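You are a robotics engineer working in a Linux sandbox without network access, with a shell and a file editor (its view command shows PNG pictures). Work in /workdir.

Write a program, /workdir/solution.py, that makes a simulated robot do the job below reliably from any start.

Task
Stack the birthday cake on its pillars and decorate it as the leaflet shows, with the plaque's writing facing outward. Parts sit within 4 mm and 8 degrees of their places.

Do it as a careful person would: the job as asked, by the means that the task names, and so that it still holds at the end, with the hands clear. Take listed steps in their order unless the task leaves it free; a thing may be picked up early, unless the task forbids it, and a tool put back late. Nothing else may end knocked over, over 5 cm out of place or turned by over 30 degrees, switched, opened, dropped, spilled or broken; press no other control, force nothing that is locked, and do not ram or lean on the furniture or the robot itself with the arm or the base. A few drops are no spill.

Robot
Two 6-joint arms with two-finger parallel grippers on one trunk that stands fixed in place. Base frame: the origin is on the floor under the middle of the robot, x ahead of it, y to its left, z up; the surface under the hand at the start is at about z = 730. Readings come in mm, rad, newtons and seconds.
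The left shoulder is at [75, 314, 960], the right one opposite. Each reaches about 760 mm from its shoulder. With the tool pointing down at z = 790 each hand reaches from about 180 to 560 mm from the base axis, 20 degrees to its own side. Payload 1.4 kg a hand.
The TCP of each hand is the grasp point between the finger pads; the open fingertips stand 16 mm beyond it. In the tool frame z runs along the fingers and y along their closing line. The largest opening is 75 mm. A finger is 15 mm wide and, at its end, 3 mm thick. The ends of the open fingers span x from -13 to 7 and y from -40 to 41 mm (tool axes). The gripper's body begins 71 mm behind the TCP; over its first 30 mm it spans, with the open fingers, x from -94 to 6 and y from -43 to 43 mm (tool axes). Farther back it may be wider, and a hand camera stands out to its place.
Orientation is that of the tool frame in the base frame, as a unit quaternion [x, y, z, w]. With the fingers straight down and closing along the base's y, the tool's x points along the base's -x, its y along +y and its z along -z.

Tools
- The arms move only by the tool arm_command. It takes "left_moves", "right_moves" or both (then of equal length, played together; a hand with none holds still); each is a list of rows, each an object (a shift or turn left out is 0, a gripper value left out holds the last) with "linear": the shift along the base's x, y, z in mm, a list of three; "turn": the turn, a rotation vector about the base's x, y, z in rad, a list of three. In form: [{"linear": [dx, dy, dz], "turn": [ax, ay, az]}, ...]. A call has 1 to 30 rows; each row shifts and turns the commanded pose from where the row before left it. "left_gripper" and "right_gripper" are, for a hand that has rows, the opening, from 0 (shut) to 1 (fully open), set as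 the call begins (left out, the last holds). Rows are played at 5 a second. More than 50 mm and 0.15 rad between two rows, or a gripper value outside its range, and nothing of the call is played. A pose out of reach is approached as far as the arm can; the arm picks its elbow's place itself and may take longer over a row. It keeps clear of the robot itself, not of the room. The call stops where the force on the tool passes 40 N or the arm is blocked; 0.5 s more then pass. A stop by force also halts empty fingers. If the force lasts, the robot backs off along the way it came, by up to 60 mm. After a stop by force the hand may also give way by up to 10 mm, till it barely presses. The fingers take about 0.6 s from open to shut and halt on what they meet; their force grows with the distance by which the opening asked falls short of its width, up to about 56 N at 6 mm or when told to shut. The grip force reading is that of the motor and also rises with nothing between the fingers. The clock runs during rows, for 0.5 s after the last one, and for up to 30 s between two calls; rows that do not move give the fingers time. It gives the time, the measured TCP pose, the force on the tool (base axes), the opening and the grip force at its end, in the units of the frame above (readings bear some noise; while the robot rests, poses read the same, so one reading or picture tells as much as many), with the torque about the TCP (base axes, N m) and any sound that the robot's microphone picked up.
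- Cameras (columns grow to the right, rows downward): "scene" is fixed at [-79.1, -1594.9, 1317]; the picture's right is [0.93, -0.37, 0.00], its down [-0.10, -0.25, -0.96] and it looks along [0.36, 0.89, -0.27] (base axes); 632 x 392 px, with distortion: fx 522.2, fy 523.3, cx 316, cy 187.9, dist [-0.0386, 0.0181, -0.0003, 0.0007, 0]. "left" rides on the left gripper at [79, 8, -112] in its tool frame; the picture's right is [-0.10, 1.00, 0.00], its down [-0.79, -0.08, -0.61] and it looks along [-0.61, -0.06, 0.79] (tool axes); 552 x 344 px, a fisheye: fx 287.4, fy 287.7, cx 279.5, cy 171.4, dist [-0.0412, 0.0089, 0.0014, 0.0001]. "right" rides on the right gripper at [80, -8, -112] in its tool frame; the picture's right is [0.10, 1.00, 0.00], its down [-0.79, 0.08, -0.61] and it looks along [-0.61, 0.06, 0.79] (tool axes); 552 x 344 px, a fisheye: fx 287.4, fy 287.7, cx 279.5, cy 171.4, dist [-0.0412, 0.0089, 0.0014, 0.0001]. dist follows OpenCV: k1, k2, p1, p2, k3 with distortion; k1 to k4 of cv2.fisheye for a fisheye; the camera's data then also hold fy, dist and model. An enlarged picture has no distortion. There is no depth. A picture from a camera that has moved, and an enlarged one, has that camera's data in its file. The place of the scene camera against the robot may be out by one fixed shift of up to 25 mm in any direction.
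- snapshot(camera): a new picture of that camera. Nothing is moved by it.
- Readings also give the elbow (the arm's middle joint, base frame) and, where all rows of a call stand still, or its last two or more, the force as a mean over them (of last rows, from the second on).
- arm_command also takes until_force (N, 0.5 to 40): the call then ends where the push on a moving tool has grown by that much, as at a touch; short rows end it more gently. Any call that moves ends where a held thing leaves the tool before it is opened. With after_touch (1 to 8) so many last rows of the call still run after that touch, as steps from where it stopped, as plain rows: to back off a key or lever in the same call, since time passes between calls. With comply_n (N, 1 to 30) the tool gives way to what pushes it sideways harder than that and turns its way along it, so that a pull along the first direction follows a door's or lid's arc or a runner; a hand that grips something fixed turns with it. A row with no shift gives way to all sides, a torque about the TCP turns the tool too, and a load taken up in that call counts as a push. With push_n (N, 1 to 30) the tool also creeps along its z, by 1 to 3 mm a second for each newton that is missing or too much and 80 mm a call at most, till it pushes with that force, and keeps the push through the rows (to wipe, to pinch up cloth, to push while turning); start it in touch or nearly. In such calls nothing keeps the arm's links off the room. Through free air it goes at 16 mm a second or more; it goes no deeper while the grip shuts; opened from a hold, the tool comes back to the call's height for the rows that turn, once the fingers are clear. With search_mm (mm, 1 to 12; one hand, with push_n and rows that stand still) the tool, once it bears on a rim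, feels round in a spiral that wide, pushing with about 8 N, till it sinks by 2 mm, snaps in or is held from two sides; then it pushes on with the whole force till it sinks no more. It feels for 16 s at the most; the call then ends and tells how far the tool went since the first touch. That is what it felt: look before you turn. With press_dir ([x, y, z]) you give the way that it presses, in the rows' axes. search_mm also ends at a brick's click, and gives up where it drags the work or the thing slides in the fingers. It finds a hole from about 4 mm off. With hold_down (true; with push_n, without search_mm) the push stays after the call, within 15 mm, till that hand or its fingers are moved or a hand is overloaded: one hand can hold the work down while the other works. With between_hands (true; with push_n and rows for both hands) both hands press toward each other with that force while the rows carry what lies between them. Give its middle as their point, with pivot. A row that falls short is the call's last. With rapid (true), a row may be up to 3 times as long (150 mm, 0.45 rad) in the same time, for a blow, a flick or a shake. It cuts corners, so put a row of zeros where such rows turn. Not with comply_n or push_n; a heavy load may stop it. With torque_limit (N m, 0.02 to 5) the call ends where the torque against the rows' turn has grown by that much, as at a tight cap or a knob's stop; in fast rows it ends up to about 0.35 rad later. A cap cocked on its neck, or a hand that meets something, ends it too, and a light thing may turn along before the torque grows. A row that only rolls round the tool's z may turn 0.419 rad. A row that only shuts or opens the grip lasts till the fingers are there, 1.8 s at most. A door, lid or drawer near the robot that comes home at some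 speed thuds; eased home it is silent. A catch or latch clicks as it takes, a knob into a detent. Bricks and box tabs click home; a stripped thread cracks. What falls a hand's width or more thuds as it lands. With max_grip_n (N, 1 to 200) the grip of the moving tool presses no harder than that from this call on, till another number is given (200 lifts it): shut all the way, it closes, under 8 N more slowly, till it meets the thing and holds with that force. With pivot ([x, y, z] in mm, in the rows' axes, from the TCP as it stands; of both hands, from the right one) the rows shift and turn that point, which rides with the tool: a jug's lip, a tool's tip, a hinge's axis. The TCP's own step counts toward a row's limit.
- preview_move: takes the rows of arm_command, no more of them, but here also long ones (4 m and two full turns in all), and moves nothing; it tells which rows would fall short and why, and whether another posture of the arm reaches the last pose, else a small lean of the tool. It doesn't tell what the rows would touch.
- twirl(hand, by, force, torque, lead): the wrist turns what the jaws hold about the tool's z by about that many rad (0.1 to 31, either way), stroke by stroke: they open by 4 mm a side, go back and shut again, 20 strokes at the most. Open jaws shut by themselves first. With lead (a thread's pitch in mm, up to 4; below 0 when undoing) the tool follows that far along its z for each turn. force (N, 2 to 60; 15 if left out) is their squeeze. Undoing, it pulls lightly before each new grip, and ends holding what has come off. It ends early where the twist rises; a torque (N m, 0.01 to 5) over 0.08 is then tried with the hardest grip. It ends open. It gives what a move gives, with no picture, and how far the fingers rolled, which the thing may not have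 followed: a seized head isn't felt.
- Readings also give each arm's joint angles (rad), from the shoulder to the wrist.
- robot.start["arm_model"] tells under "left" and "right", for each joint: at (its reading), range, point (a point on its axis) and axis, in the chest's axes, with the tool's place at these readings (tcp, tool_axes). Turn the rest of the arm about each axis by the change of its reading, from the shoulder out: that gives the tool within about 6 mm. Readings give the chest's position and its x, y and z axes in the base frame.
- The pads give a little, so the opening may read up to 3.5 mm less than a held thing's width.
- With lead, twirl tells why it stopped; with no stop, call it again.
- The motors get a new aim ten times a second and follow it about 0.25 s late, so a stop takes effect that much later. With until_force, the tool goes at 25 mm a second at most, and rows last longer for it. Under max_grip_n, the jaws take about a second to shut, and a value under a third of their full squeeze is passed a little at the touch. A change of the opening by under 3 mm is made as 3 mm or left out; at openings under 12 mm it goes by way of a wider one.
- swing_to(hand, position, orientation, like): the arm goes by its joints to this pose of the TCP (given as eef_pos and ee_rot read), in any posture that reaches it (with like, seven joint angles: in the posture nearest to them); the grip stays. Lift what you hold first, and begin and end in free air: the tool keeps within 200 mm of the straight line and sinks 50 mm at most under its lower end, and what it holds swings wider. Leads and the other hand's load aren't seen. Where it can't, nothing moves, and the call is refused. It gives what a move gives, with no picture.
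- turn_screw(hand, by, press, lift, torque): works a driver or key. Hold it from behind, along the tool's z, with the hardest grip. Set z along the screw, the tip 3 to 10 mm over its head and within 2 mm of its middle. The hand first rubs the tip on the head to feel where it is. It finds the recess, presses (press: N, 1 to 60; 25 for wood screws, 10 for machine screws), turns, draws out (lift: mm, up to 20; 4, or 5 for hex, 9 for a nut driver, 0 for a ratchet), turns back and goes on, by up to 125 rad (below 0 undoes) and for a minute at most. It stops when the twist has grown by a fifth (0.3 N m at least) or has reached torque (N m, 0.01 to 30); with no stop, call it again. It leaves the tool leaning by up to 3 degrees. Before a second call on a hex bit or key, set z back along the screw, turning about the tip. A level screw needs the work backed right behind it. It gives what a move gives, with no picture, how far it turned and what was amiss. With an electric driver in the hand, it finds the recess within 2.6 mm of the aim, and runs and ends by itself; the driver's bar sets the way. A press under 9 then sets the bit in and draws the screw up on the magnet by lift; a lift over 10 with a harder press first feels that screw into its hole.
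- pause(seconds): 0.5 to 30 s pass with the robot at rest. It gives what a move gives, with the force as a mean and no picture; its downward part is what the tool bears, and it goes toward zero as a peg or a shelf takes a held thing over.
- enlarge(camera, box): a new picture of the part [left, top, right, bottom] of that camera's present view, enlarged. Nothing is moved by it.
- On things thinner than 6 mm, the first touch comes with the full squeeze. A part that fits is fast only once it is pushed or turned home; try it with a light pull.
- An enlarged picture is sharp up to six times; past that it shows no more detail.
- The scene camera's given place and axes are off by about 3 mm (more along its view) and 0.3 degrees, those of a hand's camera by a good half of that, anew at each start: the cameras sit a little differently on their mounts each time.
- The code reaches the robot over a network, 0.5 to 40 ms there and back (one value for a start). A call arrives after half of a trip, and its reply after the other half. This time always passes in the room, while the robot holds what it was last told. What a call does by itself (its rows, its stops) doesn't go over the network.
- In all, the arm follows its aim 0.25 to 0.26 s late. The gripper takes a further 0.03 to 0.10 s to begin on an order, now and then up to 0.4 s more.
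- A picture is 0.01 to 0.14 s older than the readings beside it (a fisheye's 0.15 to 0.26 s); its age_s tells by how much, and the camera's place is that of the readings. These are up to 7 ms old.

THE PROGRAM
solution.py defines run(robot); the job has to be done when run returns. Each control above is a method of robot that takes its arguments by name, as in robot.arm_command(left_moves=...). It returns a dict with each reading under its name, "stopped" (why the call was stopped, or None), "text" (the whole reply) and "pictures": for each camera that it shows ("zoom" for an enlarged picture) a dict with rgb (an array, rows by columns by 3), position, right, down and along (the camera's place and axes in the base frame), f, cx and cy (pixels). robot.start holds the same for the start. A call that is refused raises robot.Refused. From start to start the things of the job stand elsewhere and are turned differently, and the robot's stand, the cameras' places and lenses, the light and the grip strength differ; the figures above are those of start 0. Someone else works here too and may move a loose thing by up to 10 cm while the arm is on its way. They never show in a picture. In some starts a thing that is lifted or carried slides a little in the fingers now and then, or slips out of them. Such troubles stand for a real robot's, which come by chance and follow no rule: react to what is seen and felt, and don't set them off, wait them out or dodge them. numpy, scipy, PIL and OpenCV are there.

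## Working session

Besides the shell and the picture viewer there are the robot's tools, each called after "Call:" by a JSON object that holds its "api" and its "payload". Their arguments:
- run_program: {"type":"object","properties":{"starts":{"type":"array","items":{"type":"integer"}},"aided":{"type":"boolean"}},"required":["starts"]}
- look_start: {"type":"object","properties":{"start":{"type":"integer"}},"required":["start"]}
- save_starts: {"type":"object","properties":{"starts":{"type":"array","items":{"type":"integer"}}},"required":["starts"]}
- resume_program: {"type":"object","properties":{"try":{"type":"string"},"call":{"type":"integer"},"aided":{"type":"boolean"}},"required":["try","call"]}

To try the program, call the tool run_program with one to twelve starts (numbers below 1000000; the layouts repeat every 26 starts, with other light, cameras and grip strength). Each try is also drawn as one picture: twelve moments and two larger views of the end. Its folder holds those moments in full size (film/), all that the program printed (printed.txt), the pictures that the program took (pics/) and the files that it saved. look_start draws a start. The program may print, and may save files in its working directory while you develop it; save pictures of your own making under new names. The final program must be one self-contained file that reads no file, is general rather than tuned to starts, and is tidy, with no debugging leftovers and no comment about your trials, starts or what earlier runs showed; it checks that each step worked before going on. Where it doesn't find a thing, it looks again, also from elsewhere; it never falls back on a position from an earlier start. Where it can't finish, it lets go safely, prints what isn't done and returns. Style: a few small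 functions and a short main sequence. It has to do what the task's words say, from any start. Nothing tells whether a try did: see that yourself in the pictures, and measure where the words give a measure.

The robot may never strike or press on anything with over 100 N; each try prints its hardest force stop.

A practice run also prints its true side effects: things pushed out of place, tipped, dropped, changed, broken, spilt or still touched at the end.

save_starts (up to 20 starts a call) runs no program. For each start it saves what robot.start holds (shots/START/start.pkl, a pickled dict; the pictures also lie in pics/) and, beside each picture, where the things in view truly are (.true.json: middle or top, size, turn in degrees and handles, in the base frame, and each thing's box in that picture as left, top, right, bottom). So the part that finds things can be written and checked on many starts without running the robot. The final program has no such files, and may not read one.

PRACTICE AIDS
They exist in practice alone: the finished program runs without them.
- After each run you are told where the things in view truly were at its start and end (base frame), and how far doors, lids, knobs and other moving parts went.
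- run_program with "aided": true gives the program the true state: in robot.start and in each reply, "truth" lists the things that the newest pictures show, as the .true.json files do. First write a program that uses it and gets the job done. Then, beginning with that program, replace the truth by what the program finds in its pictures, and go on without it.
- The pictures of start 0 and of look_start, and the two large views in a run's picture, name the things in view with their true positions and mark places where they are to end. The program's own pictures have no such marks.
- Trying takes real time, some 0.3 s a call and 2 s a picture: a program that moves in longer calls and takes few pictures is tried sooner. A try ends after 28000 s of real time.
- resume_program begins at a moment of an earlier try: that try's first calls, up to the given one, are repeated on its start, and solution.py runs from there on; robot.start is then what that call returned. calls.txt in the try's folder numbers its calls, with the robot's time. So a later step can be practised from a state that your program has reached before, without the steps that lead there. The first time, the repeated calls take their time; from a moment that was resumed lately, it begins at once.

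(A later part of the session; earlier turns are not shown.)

Call:
{"api": "run_program", "payload": {"starts": [29,33,38]}}

```text
start 29: the program crashed; ended at 96 s after 67 calls; force stops 0; side effects: none; picture: runs/036_start29/film.png
truly, at the start (base frame, mm): large cake tier middle [610.0, -39.0, 775.0], turned -87.0 degrees; small cake tier middle [564.0, -293.0, 807.0], turned -94.0 degrees; pink sugar rose middle [510.0, 382.0, 760.0], turned -91.0 degrees; yellow sugar rose middle [509.0, 330.0, 760.0], turned -91.0 degrees; pink sugar rose middle [507.0, 278.0, 760.0], turned -91.0 degrees; yellow sugar rose middle [506.0, 226.0, 760.0], turned -91.0 degrees; yellow sugar rose middle [505.0, 174.0, 760.0], turned -91.0 degrees; pink sugar rose middle [561.0, 380.0, 760.0], turned -91.0 degrees; yellow sugar rose middle [559.0, 328.0, 760.0], turned -91.0 degrees; pink sugar rose middle [558.0, 276.0, 760.0], turned -91.0 degrees; gold crown middle [557.0, 224.0, 765.0], turned -91.0 degrees; blue candle middle [556.0, 172.0, 782.0], turned -91.0 degrees; blue candle middle [612.0, 379.0, 782.0], turned -91.0 degrees; blue candle middle [610.0, 327.0, 782.0], turned -91.0 degrees; blue candle middle [609.0, 275.0, 782.0], turned -91.0 degrees; blue candle middle [608.0, 223.0, 782.0], turned -91.0 degrees
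truly, at the end (base frame, mm): large cake tier middle [610.0, -39.0, 775.0], turned -87.0 degrees; small cake tier middle [564.0, -293.0, 807.0], turned -94.0 degrees; pink sugar rose middle [510.0, 382.0, 760.0], turned -91.0 degrees; yellow sugar rose middle [509.0, 330.0, 760.0], turned -91.0 degrees; pink sugar rose middle [507.0, 278.0, 760.0], turned -91.0 degrees; yellow sugar rose middle [506.0, 226.0, 760.0], turned -91.0 degrees; yellow sugar rose middle [505.0, 174.0, 760.0], turned -91.0 degrees; pink sugar rose middle [561.0, 380.0, 760.0], turned -91.0 degrees; yellow sugar rose middle [559.0, 328.0, 760.0], turned -91.0 degrees; pink sugar rose middle [558.0, 276.0, 760.0], turned -91.0 degrees; gold crown middle [557.0, 224.0, 765.0], turned -91.0 degrees; blue candle middle [556.0, 172.0, 782.0], turned -91.0 degrees; blue candle middle [612.0, 379.0, 782.0], turned -91.0 degrees; blue candle middle [610.0, 327.0, 782.0], turned -91.0 degrees; blue candle middle [609.0, 275.0, 782.0], turned -91.0 degrees; blue candle middle [608.0, 223.0, 782.0], turned -91.0 degrees
sag [-0.1 -4.2  0.9 -1.5  0.9 -0.1] play [ 8.9 24.4 18.4 16.6 14.5 15.9]
[ 0.2  0.   0.  13.5  0.   0. ] [ 6.5  1.1  1.6 19.7 -0.9 -1.3]
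[-5.7  0.   0.  13.5  0.   0. ] [-6.5  0.5 -0.2 19.4  0.1 -0.5]
[  0.  -10.8   0.    0.    0.    0. ] [ 1.9 -4.5 -1.3  0.6 -0.1  0. ]
[ 5.2  0.   0.  -2.7  0.   0. ] [ 6.2 -0.6  0.8 -7.9 -0.4  1.8]
[  0.8   0.    0.  -14.2   0.    0. ] [  2.7   0.1   0.6 -15.5   0.1   0.4]
[  0.  -16.1   0.    0.    0.    0. ] [ -0.1 -17.6  -2.1   1.9   0.4  -0.5]
[ 0.6  0.   0.  -5.1  0.   0. ] [ 0.3  1.1 -0.1 -5.5 -0.4 -0. ]
[ 4.6  0.   0.  -5.9  0.   0. ] [ 6.5  0.5  0.3 -8.5  0.3 -0.1]
[ 0.  -6.1  0.   0.   0.   0. ] [-0.6 -8.2  0.5  0.2  0.1  0.2]
[-1.6  0.   0.  -8.9  0.   0. ] [-5.7  1.2  0.  -3.9 -0.1 -0.5]
[-3.8  0.   0.   7.5  0.   0. ] [-7.  -0.4 -0.2  7.1 -2.1 -1.1]
[ 0.  -8.5  0.   0.   0.   0. ] [ 2.2 -1.5 -0.6  1.5  2.3  1.2]
Traceback (most recent call last):
  File "solution.py", line 1001, in run
    a.move(raised(T,30)); a.move(T,step=10); a.move(raised(T,30),step=10); a.move(T,step=10)
    ~~~~~~^^^^^^^^^^^^^^
  File "solution.py", line 320, in move
    raise Trouble(f"the {self.side} arm cannot reach")
<run_path>.Trouble: the left arm cannot reach

start 33: the program crashed; ended at 94 s after 67 calls; force stops 0; side effects: none; picture: runs/036_start33/film.png
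truly, at the start (base frame, mm): large cake tier middle [566.0, -34.0, 775.0], turned -84.0 degrees; small cake tier middle [550.0, -293.0, 807.0], turned -87.0 degrees; pink sugar rose middle [400.0, 349.0, 760.0], turned -62.0 degrees; yellow sugar rose middle [425.0, 304.0, 760.0], turned -62.0 degrees; pink sugar rose middle [449.0, 258.0, 760.0], turned -62.0 degrees; yellow sugar rose middle [474.0, 212.0, 760.0], turned -62.0 degrees; yellow sugar rose middle [499.0, 167.0, 760.0], turned -62.0 degrees; pink sugar rose middle [445.0, 374.0, 760.0], turned -62.0 degrees; yellow sugar rose middle [470.0, 328.0, 760.0], turned -62.0 degrees; pink sugar rose middle [494.0, 282.0, 760.0], turned -62.0 degrees; gold crown middle [519.0, 237.0, 765.0], turned -62.0 degrees; blue candle middle [544.0, 191.0, 782.0], turned -62.0 degrees; blue candle middle [490.0, 398.0, 782.0], turned -62.0 degrees; blue candle middle [514.0, 352.0, 782.0], turned -62.0 degrees; blue candle middle [539.0, 307.0, 782.0], turned -62.0 degrees; blue candle middle [564.0, 261.0, 782.0], turned -62.0 degrees
truly, at the end (base frame, mm): large cake tier middle [566.0, -34.0, 775.0], turned -84.0 degrees; small cake tier middle [550.0, -293.0, 807.0], turned -87.0 degrees; pink sugar rose middle [400.0, 349.0, 760.0], turned -62.0 degrees; yellow sugar rose middle [425.0, 304.0, 760.0], turned -62.0 degrees; pink sugar rose middle [449.0, 258.0, 760.0], turned -62.0 degrees; yellow sugar rose middle [474.0, 212.0, 760.0], turned -62.0 degrees; yellow sugar rose middle [499.0, 167.0, 760.0], turned -62.0 degrees; pink sugar rose middle [445.0, 374.0, 760.0], turned -62.0 degrees; yellow sugar rose middle [470.0, 328.0, 760.0], turned -62.0 degrees; pink sugar rose middle [494.0, 282.0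, 760.0], turned -62.0 degrees; gold crown middle [519.0, 237.0, 765.0], turned -62.0 degrees; blue candle middle [544.0, 191.0, 782.0], turned -62.0 degrees; blue candle middle [490.0, 398.0, 782.0], turned -62.0 degrees; blue candle middle [514.0, 352.0, 782.0], turned -62.0 degrees; blue candle middle [539.0, 307.0, 782.0], turned -62.0 degrees; blue candle middle [564.0, 261.0, 782.0], turned -62.0 degrees
sag [-0.3 -2.7 -2.  -1.2  0.4 -1. ] play [ 8.8 25.  17.5 16.6 14.2 14.2]
[ 0.2  0.   0.  13.5  0.   0. ] [ 5.9  1.8  1.6  6.8 -2.   1.7]
[-5.7  0.   0.  13.5  0.   0. ] [-7.  -0.4  0.8  4.  -0.3 -0.1]
[  0.  -10.8   0.    0.    0.    0. ] [ 1.  -1.6 -2.7  1.5  0.5 -1.3]
[ 5.2  0.   0.  -2.7  0.   0. ] [ 7.   0.1  1.9 -9.1  0.   2.2]
[  0.8   0.    0.  -14.2   0.    0. ] [  0.8  -0.2  -0.3 -12.3  -0.2  -0.7]
[  0.  -16.1   0.    0.    0.    0. ] [ -2.5 -11.6  -1.6   1.4  -0.3   0.3]
[ 0.6  0.   0.  -5.1  0.   0. ] [ 1.9  1.8  0.1 -4.5  0.3 -0.1]
[ 4.6  0.   0.  -5.9  0.   0. ] [ 7.3  0.   0.2 -7.   1.3  0.7]
[ 0.  -6.1  0.   0.   0.   0. ] [-2.6 -2.1 -0.8  1.2 -1.3 -0.9]
[-1.6  0.   0.  -8.9  0.   0. ] [-4.8  1.4  2.1 -6.8 -0.2 -1.6]
[-3.8  0.   0.   7.5  0.   0. ] [-2.8 -0.1 -0.3  1.5  0.  -0.3]
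[ 0.  -8.5  0.   0.   0.   0. ] [ 0.7 -1.7 -1.7  0.3  0.   0.2]
Traceback (most recent call last):
  File "solution.py", line 1001, in run
    a.move(raised(T,30)); a.move(T,step=10); a.move(raised(T,30),step=10); a.move(T,step=10)
    ~~~~~~^^^^^^^^^^^^^^
  File "solution.py", line 320, in move
    raise Trouble(f"the {self.side} arm cannot reach")
<run_path>.Trouble: the left arm cannot reach

start 38: the program crashed; ended at 96 s after 67 calls; force stops 0; side effects: none; picture: runs/036_start38/film.png
truly, at the start (base frame, mm): large cake tier middle [630.0, -40.0, 775.0], turned -94.0 degrees; small cake tier middle [558.0, -297.0, 807.0], turned -93.0 degrees; pink sugar rose middle [507.0, 382.0, 760.0], turned -101.0 degrees; yellow sugar rose middle [497.0, 331.0, 760.0], turned -101.0 degrees; pink sugar rose middle [487.0, 280.0, 760.0], turned -101.0 degrees; yellow sugar rose middle [477.0, 229.0, 760.0], turned -101.0 degrees; yellow sugar rose middle [468.0, 178.0, 760.0], turned -101.0 degrees; pink sugar rose middle [557.0, 372.0, 760.0], turned -101.0 degrees; yellow sugar rose middle [547.0, 321.0, 760.0], turned -101.0 degrees; pink sugar rose middle [537.0, 270.0, 760.0], turned -101.0 degrees; gold crown middle [527.0, 219.0, 765.0], turned -101.0 degrees; blue candle middle [518.0, 168.0, 782.0], turned -101.0 degrees; blue candle middle [607.0, 363.0, 782.0], turned -101.0 degrees; blue candle middle [597.0, 311.0, 782.0], turned -101.0 degrees; blue candle middle [587.0, 260.0, 782.0], turned -101.0 degrees; blue candle middle [577.0, 209.0, 782.0], turned -101.0 degrees
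truly, at the end (base frame, mm): large cake tier middle [630.0, -40.0, 775.0], turned -94.0 degrees; small cake tier middle [558.0, -297.0, 807.0], turned -93.0 degrees; pink sugar rose middle [507.0, 382.0, 760.0], turned -101.0 degrees; yellow sugar rose middle [497.0, 331.0, 760.0], turned -101.0 degrees; pink sugar rose middle [487.0, 280.0, 760.0], turned -101.0 degrees; yellow sugar rose middle [477.0, 229.0, 760.0], turned -101.0 degrees; yellow sugar rose middle [468.0, 178.0, 760.0], turned -101.0 degrees; pink sugar rose middle [557.0, 372.0, 760.0], turned -101.0 degrees; yellow sugar rose middle [547.0, 321.0, 760.0], turned -101.0 degrees; pink sugar rose middle [537.0, 270.0, 760.0], turned -101.0 degrees; gold crown middle [527.0, 219.0, 765.0], turned -101.0 degrees; blue candle middle [518.0, 168.0, 782.0], turned -101.0 degrees; blue candle middle [607.0, 363.0, 782.0], turned -101.0 degrees; blue candle middle [597.0, 311.0, 782.0], turned -101.0 degrees; blue candle middle [587.0, 260.0, 782.0], turned -101.0 degrees; blue candle middle [577.0, 209.0, 782.0], turned -101.0 degrees
sag [ 0.2 -3.2 -0.6 -1.7  0.4 -0.4] play [ 9.1 25.  18.7 17.5 14.3 15.8]
[ 0.2  0.   0.  13.5  0.   0. ] [ 0.5  0.6  0.7 15.5  0.1 -0.1]
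[-5.7  0.   0.  13.5  0.   0. ] [-6.4 -0.  -0.5 17.6 -0.5 -2.3]
[  0.  -10.8   0.    0.    0.    0. ] [ 2.1 -7.3 -1.7  0.5  1.4  0.5]
[ 5.2  0.   0.  -2.7  0.   0. ] [ 6.1  0.8  0.6 -6.8 -0.1  0.5]
[  0.8   0.    0.  -14.2   0.    0. ] [  3.3  -0.3   0.4 -10.6   0.4   0.6]
[  0.  -16.1   0.    0.    0.    0. ] [ -1.7 -15.6  -0.9   1.2   0.7   0.4]
[ 0.6  0.   0.  -5.1  0.   0. ] [ 1.6  1.5  0.  -3.1 -0.3 -0.2]
[ 4.6  0.   0.  -5.9  0.   0. ] [ 4.  -0.2 -0.3 -2.1 -2.  -1.4]
[ 0.  -6.1  0.   0.   0.   0. ] [-0.7 -6.4  0.1  1.7  1.5  1.7]
[-1.6  0.   0.  -8.9  0.   0. ] [-4.8  1.3  0.2 -3.3  0.3 -0.4]
[-3.8  0.   0.   7.5  0.   0. ] [-5.5 -0.1  0.   7.  -1.8 -1.3]
[ 0.  -8.5  0.   0.   0.   0. ] [  2.5 -10.1  -0.5  -0.9   1.6   1.7]
Traceback (most recent call last):
  File "solution.py", line 1001, in run
    a.move(raised(T,30)); a.move(T,step=10); a.move(raised(T,30),step=10); a.move(T,step=10)
    ~~~~~~^^^^^^^^^^^^^^
  File "solution.py", line 320, in move
    raise Trouble(f"the {self.side} arm cannot reach")
<run_path>.Trouble: the left arm cannot reach
```

```bash
cd /workdir; for r in 019_start48 020_start38; do echo == $r; tail -45 runs/$r/printed.txt | cut -c1-200; done; sed -n '/^def run/,$p' runs/020_start38/solution.py
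```

```text
== 019_start48
Traceback (most recent call last):
  File "solution.py", line 981, in run
    L.move(raised(pose(50),40),step=20); look(bench,L,[tier,bench.cake]);
    ~~~~~~^^^^^^^^^^^^^^^^^^^^^^^^^^^^^
  File "solution.py", line 334, in move
    raise Trouble(f"the {self.side} arm cannot reach")
<run_path>.Trouble: the left arm cannot reach
== 020_start38
Traceback (most recent call last):
  File "solution.py", line 973, in run
    travel(bench,L,viewpoint(bench.cake.pose()[:3,3],az_,p_,d_)); look(bench,L,[bench.cake])
    ~~~~~~^^^^^^^^^^^^^^^^^^^^^^^^^^^^^^^^^^^^^^^^^^^^^^^^^^^^^^
  File "solution.py", line 734, in travel
    raise Trouble(f"the {arm.side} arm cannot reach")
<run_path>.Trouble: the left arm cannot reach
def run(robot):
  try:
    bench=Bench(robot); L,R=bench.left,bench.right; tier=bench.tier
    park(bench,R); find(bench,L,bench.tray); find(bench,L,bench.cake)
    for az_,p_,d_ in ((-20,35,260),(-50,40,200)):
        travel(bench,L,viewpoint(bench.cake.pose()[:3,3],az_,p_,d_)); look(bench,L,[bench.cake])
    park(bench,L)
    find(bench,R,bench.cake); find(bench,R,bench.stand)
    c=tier.pose()[:3,3]
    travel(bench,R,frame([300,-430,1000],pointing(35,25)))
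    look(bench,R,[tier],c-UP*40,130)
    az=L.azimuth(c)+20
    pose=lambda gap: frame(tier.pose()[:3,3]+polar(-86-gap,az,-57.25),pointing(az,90,-90))
    L.grip(28)
    L.move(frame([400,100,1050],pointing(-30,50,-45)), frame(pose(50)[:3,3]+UP*150,pointing(az,65,-70)))
    look(bench,L,[tier,bench.cake])
    L.move(raised(pose(40),40),step=20); look(bench,L,[tier,bench.cake]); 
    L.move(pose(40),step=10); look(bench,L,[tier],c-UP*40,100)
    L.move(pose(22),step=6); look(bench,L,[tier],c-UP*40,100); print(difference(L.pose(),pose(0)))
    L.move(pose(5),step=6); look(bench,L,[tier],c-UP*40,100); print(difference(L.pose(),pose(0)))
    L.settle(pose(0),tries=3,weight=(1,1,1,40,40,15)); look(bench,L,[tier],c-UP*40,100); print(difference(L.pose(),pose(0))[:3],np.degrees(difference(L.pose(),pose(0))[3:]))
    robot.enlarge(camera='left',box=[180,70,400,260]); look(bench,R,[tier],c-UP*40,130)
    print('before',truth(robot,'small','right'))
    L.grip(0); L.grip(0); print('width',L.width)
    print('gripped',truth(robot,'small','right'))
    T0=L.pose(); pt=np.array([0,0,86.])
    for F in np.arange(1,11,1.):
        L.strain(raised(T0,15),pt,UP*F); d=difference(L.pose(),T0); print(F,d[:3],np.degrees(d[3:]),L.load(pt),L.force,L.width)
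        if d[2]>12: break
    print('lifted',truth(robot,'small','right'))
    L.strain(raised(T0,30),pt,UP*F); d=difference(L.pose(),T0); print(F,d[:3],np.degrees(d[3:]),L.load(pt),L.force,L.width)
    print('lifted',truth(robot,'small','right'))
    robot.enlarge(camera='left',box=[150,20,430,300]); look(bench,R,[bench.cake],c-UP*40,130); robot.pause(seconds=15)
    print('later',truth(robot,'small','right'))
    L.strain(raised(T0,5),pt,UP*F*0.7); L.strain(T0,pt,UP*0); L.grip(28); L.move(pose(40),step=10)
    print('end',truth(robot,'small','right'))
  finally: dump()
```

```bash
cd /workdir; for r in 018_start30 018_start33; do echo == $r; tail -50 runs/$r/printed.txt | cut -c1-200; done; sed -n '/^def run/,$p' runs/018_start30/solution.py; ls runs/018_start30 | tr '\n' ' '
```

```text
== 018_start30
  choose pillar [ 10.9  30.  -48.2  22.1]
  grasp err [ 0.2  0.1 -1.7]
  width 23.5
Traceback (most recent call last):
  File "solution.py", line 973, in run
    grasp(bench,a,part,az0,pitch,25); draw_out(a,part); set_in(bench,a,part,bench.cake,seat,az1)
                                                        ~~~~~~^^^^^^^^^^^^^^^^^^^^^^^^^^^^^^^^^^
  File "solution.py", line 901, in set_in
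    approach(bench, arm, support, lambda: pose(pin + 30))
    ~~~~~~~~^^^^^^^^^^^^^^^^^^^^^^^^^^^^^^^^^^^^^^^^^^^^^
  File "solution.py", line 811, in approach
    travel(bench, arm, pose())
    ~~~~~~^^^^^^^^^^^^^^^^^^^^
  File "solution.py", line 732, in travel
    raise Trouble(f"the {arm.side} arm cannot reach")
<run_path>.Trouble: the right arm cannot reach
== 018_start33
  choose pillar [ 11.2  25.  -28.9  25.7]
  grasp err [ 2.9 -1.5 -0.5]
  width 22.3
   hover [ 2.3  2.3 19.8] 0.3 0.51
   hover [ 0.8 -0.4 10. ] 0.23 0.55
   hover [ 0.5 -0.4  9. ] 0.22 0.52
   hover [-3.5 -0.9 -2. ] 0.22 0.57
   hover [-3.2 -1.  -2.7] 0.24 0.63
   hover [-1.3 -0.9 -2.4] 0.19 0.68
   hover [4.3 1.6 9.6] 0.23 0.55
   in 2 [-1.2 -0.4 -0.5]
   in 7 [ 3.7  1.7 -1.5]
   seen [4.6 1.8 1.2]
   hover [-1.7 -1.5  9.7] 0.25 0.53
   hover [-1.7 -0.7  8. ] 0.24 0.55
   hover [1.5 1.1 9.3] 0.27 0.56
   hover [3.1 0.8 8.4] 0.3 0.53
   hover [ 1.8 -0.1  4.8] 0.19 0.57
   hover [ 0.3 -0.2  4.1] 0.26 0.53
   in 2 [-1.6 -0.2  0.4]
   in 7 [ 0.4 -0.4 -7. ]
   seen [-0.2 -0.5 -6.8]
   down 27 [ -0.6  -0.2 -17.1] [ 0.6  0.6 -2.5]
   down 19 [ -1.7  -0.7 -24.8] [ 0.7  0.6 -2.1]
   down 11 [ -1.4  -0.5 -30.7] [ 0.8  0.6 -2.2]
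   down 0 [ -0.9  -0.2 -37.4] [ 1.2  0.8 -3.5]
   down -2 [ -0.6  -0.1 -39.1] [ 1.6  1.  -4.5]
   seated [-1.6 -0.6  4.4]
 s 0 err [11.7  4.5 -3. ] [ 0.6 -1.3  0.3] load [ 1.3  0.9 -2.1] read [2.9 1.9 2.7]
 s 0 err [11.8  4.7 -3. ] [ 0.7 -1.6  0.4] load [ 0.2  0.4 -0.4] read [3.2 1.7 2.2]
 s 0 err [10.2  4.3 -2.7] [ 0.7 -1.5  0.3] load [-0.9 -0.1  0. ] read [ 2.2 -0.5  3. ]
 s 1 err [10.6  3.8 -3. ] [ 0.7 -1.4  0.3] load [-1.9 -0.6 -0.4] read [3.4 0.2 2.6]
 s 2 err [ 9.8  3.6 -2.8] [ 0.6 -1.3  0.3] load [-2.8 -1.  -0.6] read [6.9 3.2 1.9]
 s 4 err [ 9.7  3.2 -2.4] [ 0.7 -1.4  0.4] load [-3.9 -1.5 -0.1] read [4.1 1.3 1.8]
 s 6 err [10.4  3.2 -1.8] [ 0.7 -1.4  0.4] load [-4.7 -1.8 -0.8] read [8.7 3.5 1.6]
 s 8 err [11.4  3.2 -2. ] [ 0.8 -1.5  0.4] load [-5.8 -2.2 -0.4] read [9.9 3.9 0.9]
 s 8 err [11.   3.4 -2.2] [ 0.8 -1.4  0.4] load [-6.9 -2.7 -0.5] read [10.2  4.3  1.9]
 s 9 err [11.1  3.3 -2.6] [ 0.8 -1.4  0.4] load [-7.9 -3.1 -0.3] read [10.7  4.1  0.7]
 s 9 err [ 7.9  2.1 -2.9] [ 0.5 -1.1  0.5] load [-9.  -3.6  0.4] read [11.4  4.3  1.4]
 s 13 err [-4.6 -4.1 -3.1] [-0.5  1.3  0.5] load [-8.4 -3.2 -1.5] read [11.6  3.9  3.2]
 s 30 err [-9.3 -9.7 -3.5] [-1.2  2.5  0.5] load [-6.9 -2.1 -3.2] read [9.6 3.5 3.7]
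 s 52 err [ -3.9 -10.5  -3.4] [-1.3  1.9  0.5] load [-5.7 -0.7 -3.7] read [10.2  2.2  3.9]
 s 69 err [ 6.  -7.3 -3.1] [-0.8  0.1  0.3] load [-5.7  0.3 -2.1] read [8.4 0.5 1.6]
 s 76 err [12.2 -5.7 -3. ] [-0.4 -0.6 -0. ] load [-6.2  1.1 -2.1] read [12.5  0.   2.1]
[([509.0, -56.0, 775.0], -94.0, 0)]
def run(robot):
  try:
    bench=Bench(robot); L,R=bench.left,bench.right
    park(bench,L)
    find(bench,R,bench.stand); find(bench,R,bench.cake); find(bench,R,bench.block)
    a=R; part=bench.pillars[0]; seat=PILLAR_SEATS[2]
    pitch,az0,az1=choose(bench,a,part,bench.cake,seat)
    grasp(bench,a,part,az0,pitch,25); draw_out(a,part); set_in(bench,a,part,bench.cake,seat,az1)
    a.grip(0,200); peg=apply(part.local(),-UP*20); T0=a.pose(); p0=apply(T0,peg); u=polar(1,185)
    for k in range(16):
        s=(apply(a.pose(),peg)-p0)@u
        if s>90: break
        F=a.load(peg); F[2]=-1; T=frame(u*(s+12))@T0; a.strain(T,peg,F); d=difference(a.pose()@frame(peg),T@frame(peg))
        print(' s',round(s),'err',d[:3],np.degrees(d[3:]),'load',a.load(peg),'read',a.force)
    print(truth(robot,'large','right'))
    a.strain(a.pose(),peg,np.zeros(3)); a.grip(45); a.move(raised(a.pose(),60),step=8); robot.snapshot(camera='right')
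  finally: dump()
calls.txt film film.png ov_000.jpg ov_001.jpg ov_002.jpg ov_003.jpg ov_004.jpg ov_005.jpg pics printed.txt shots.pkl solution.py 
```

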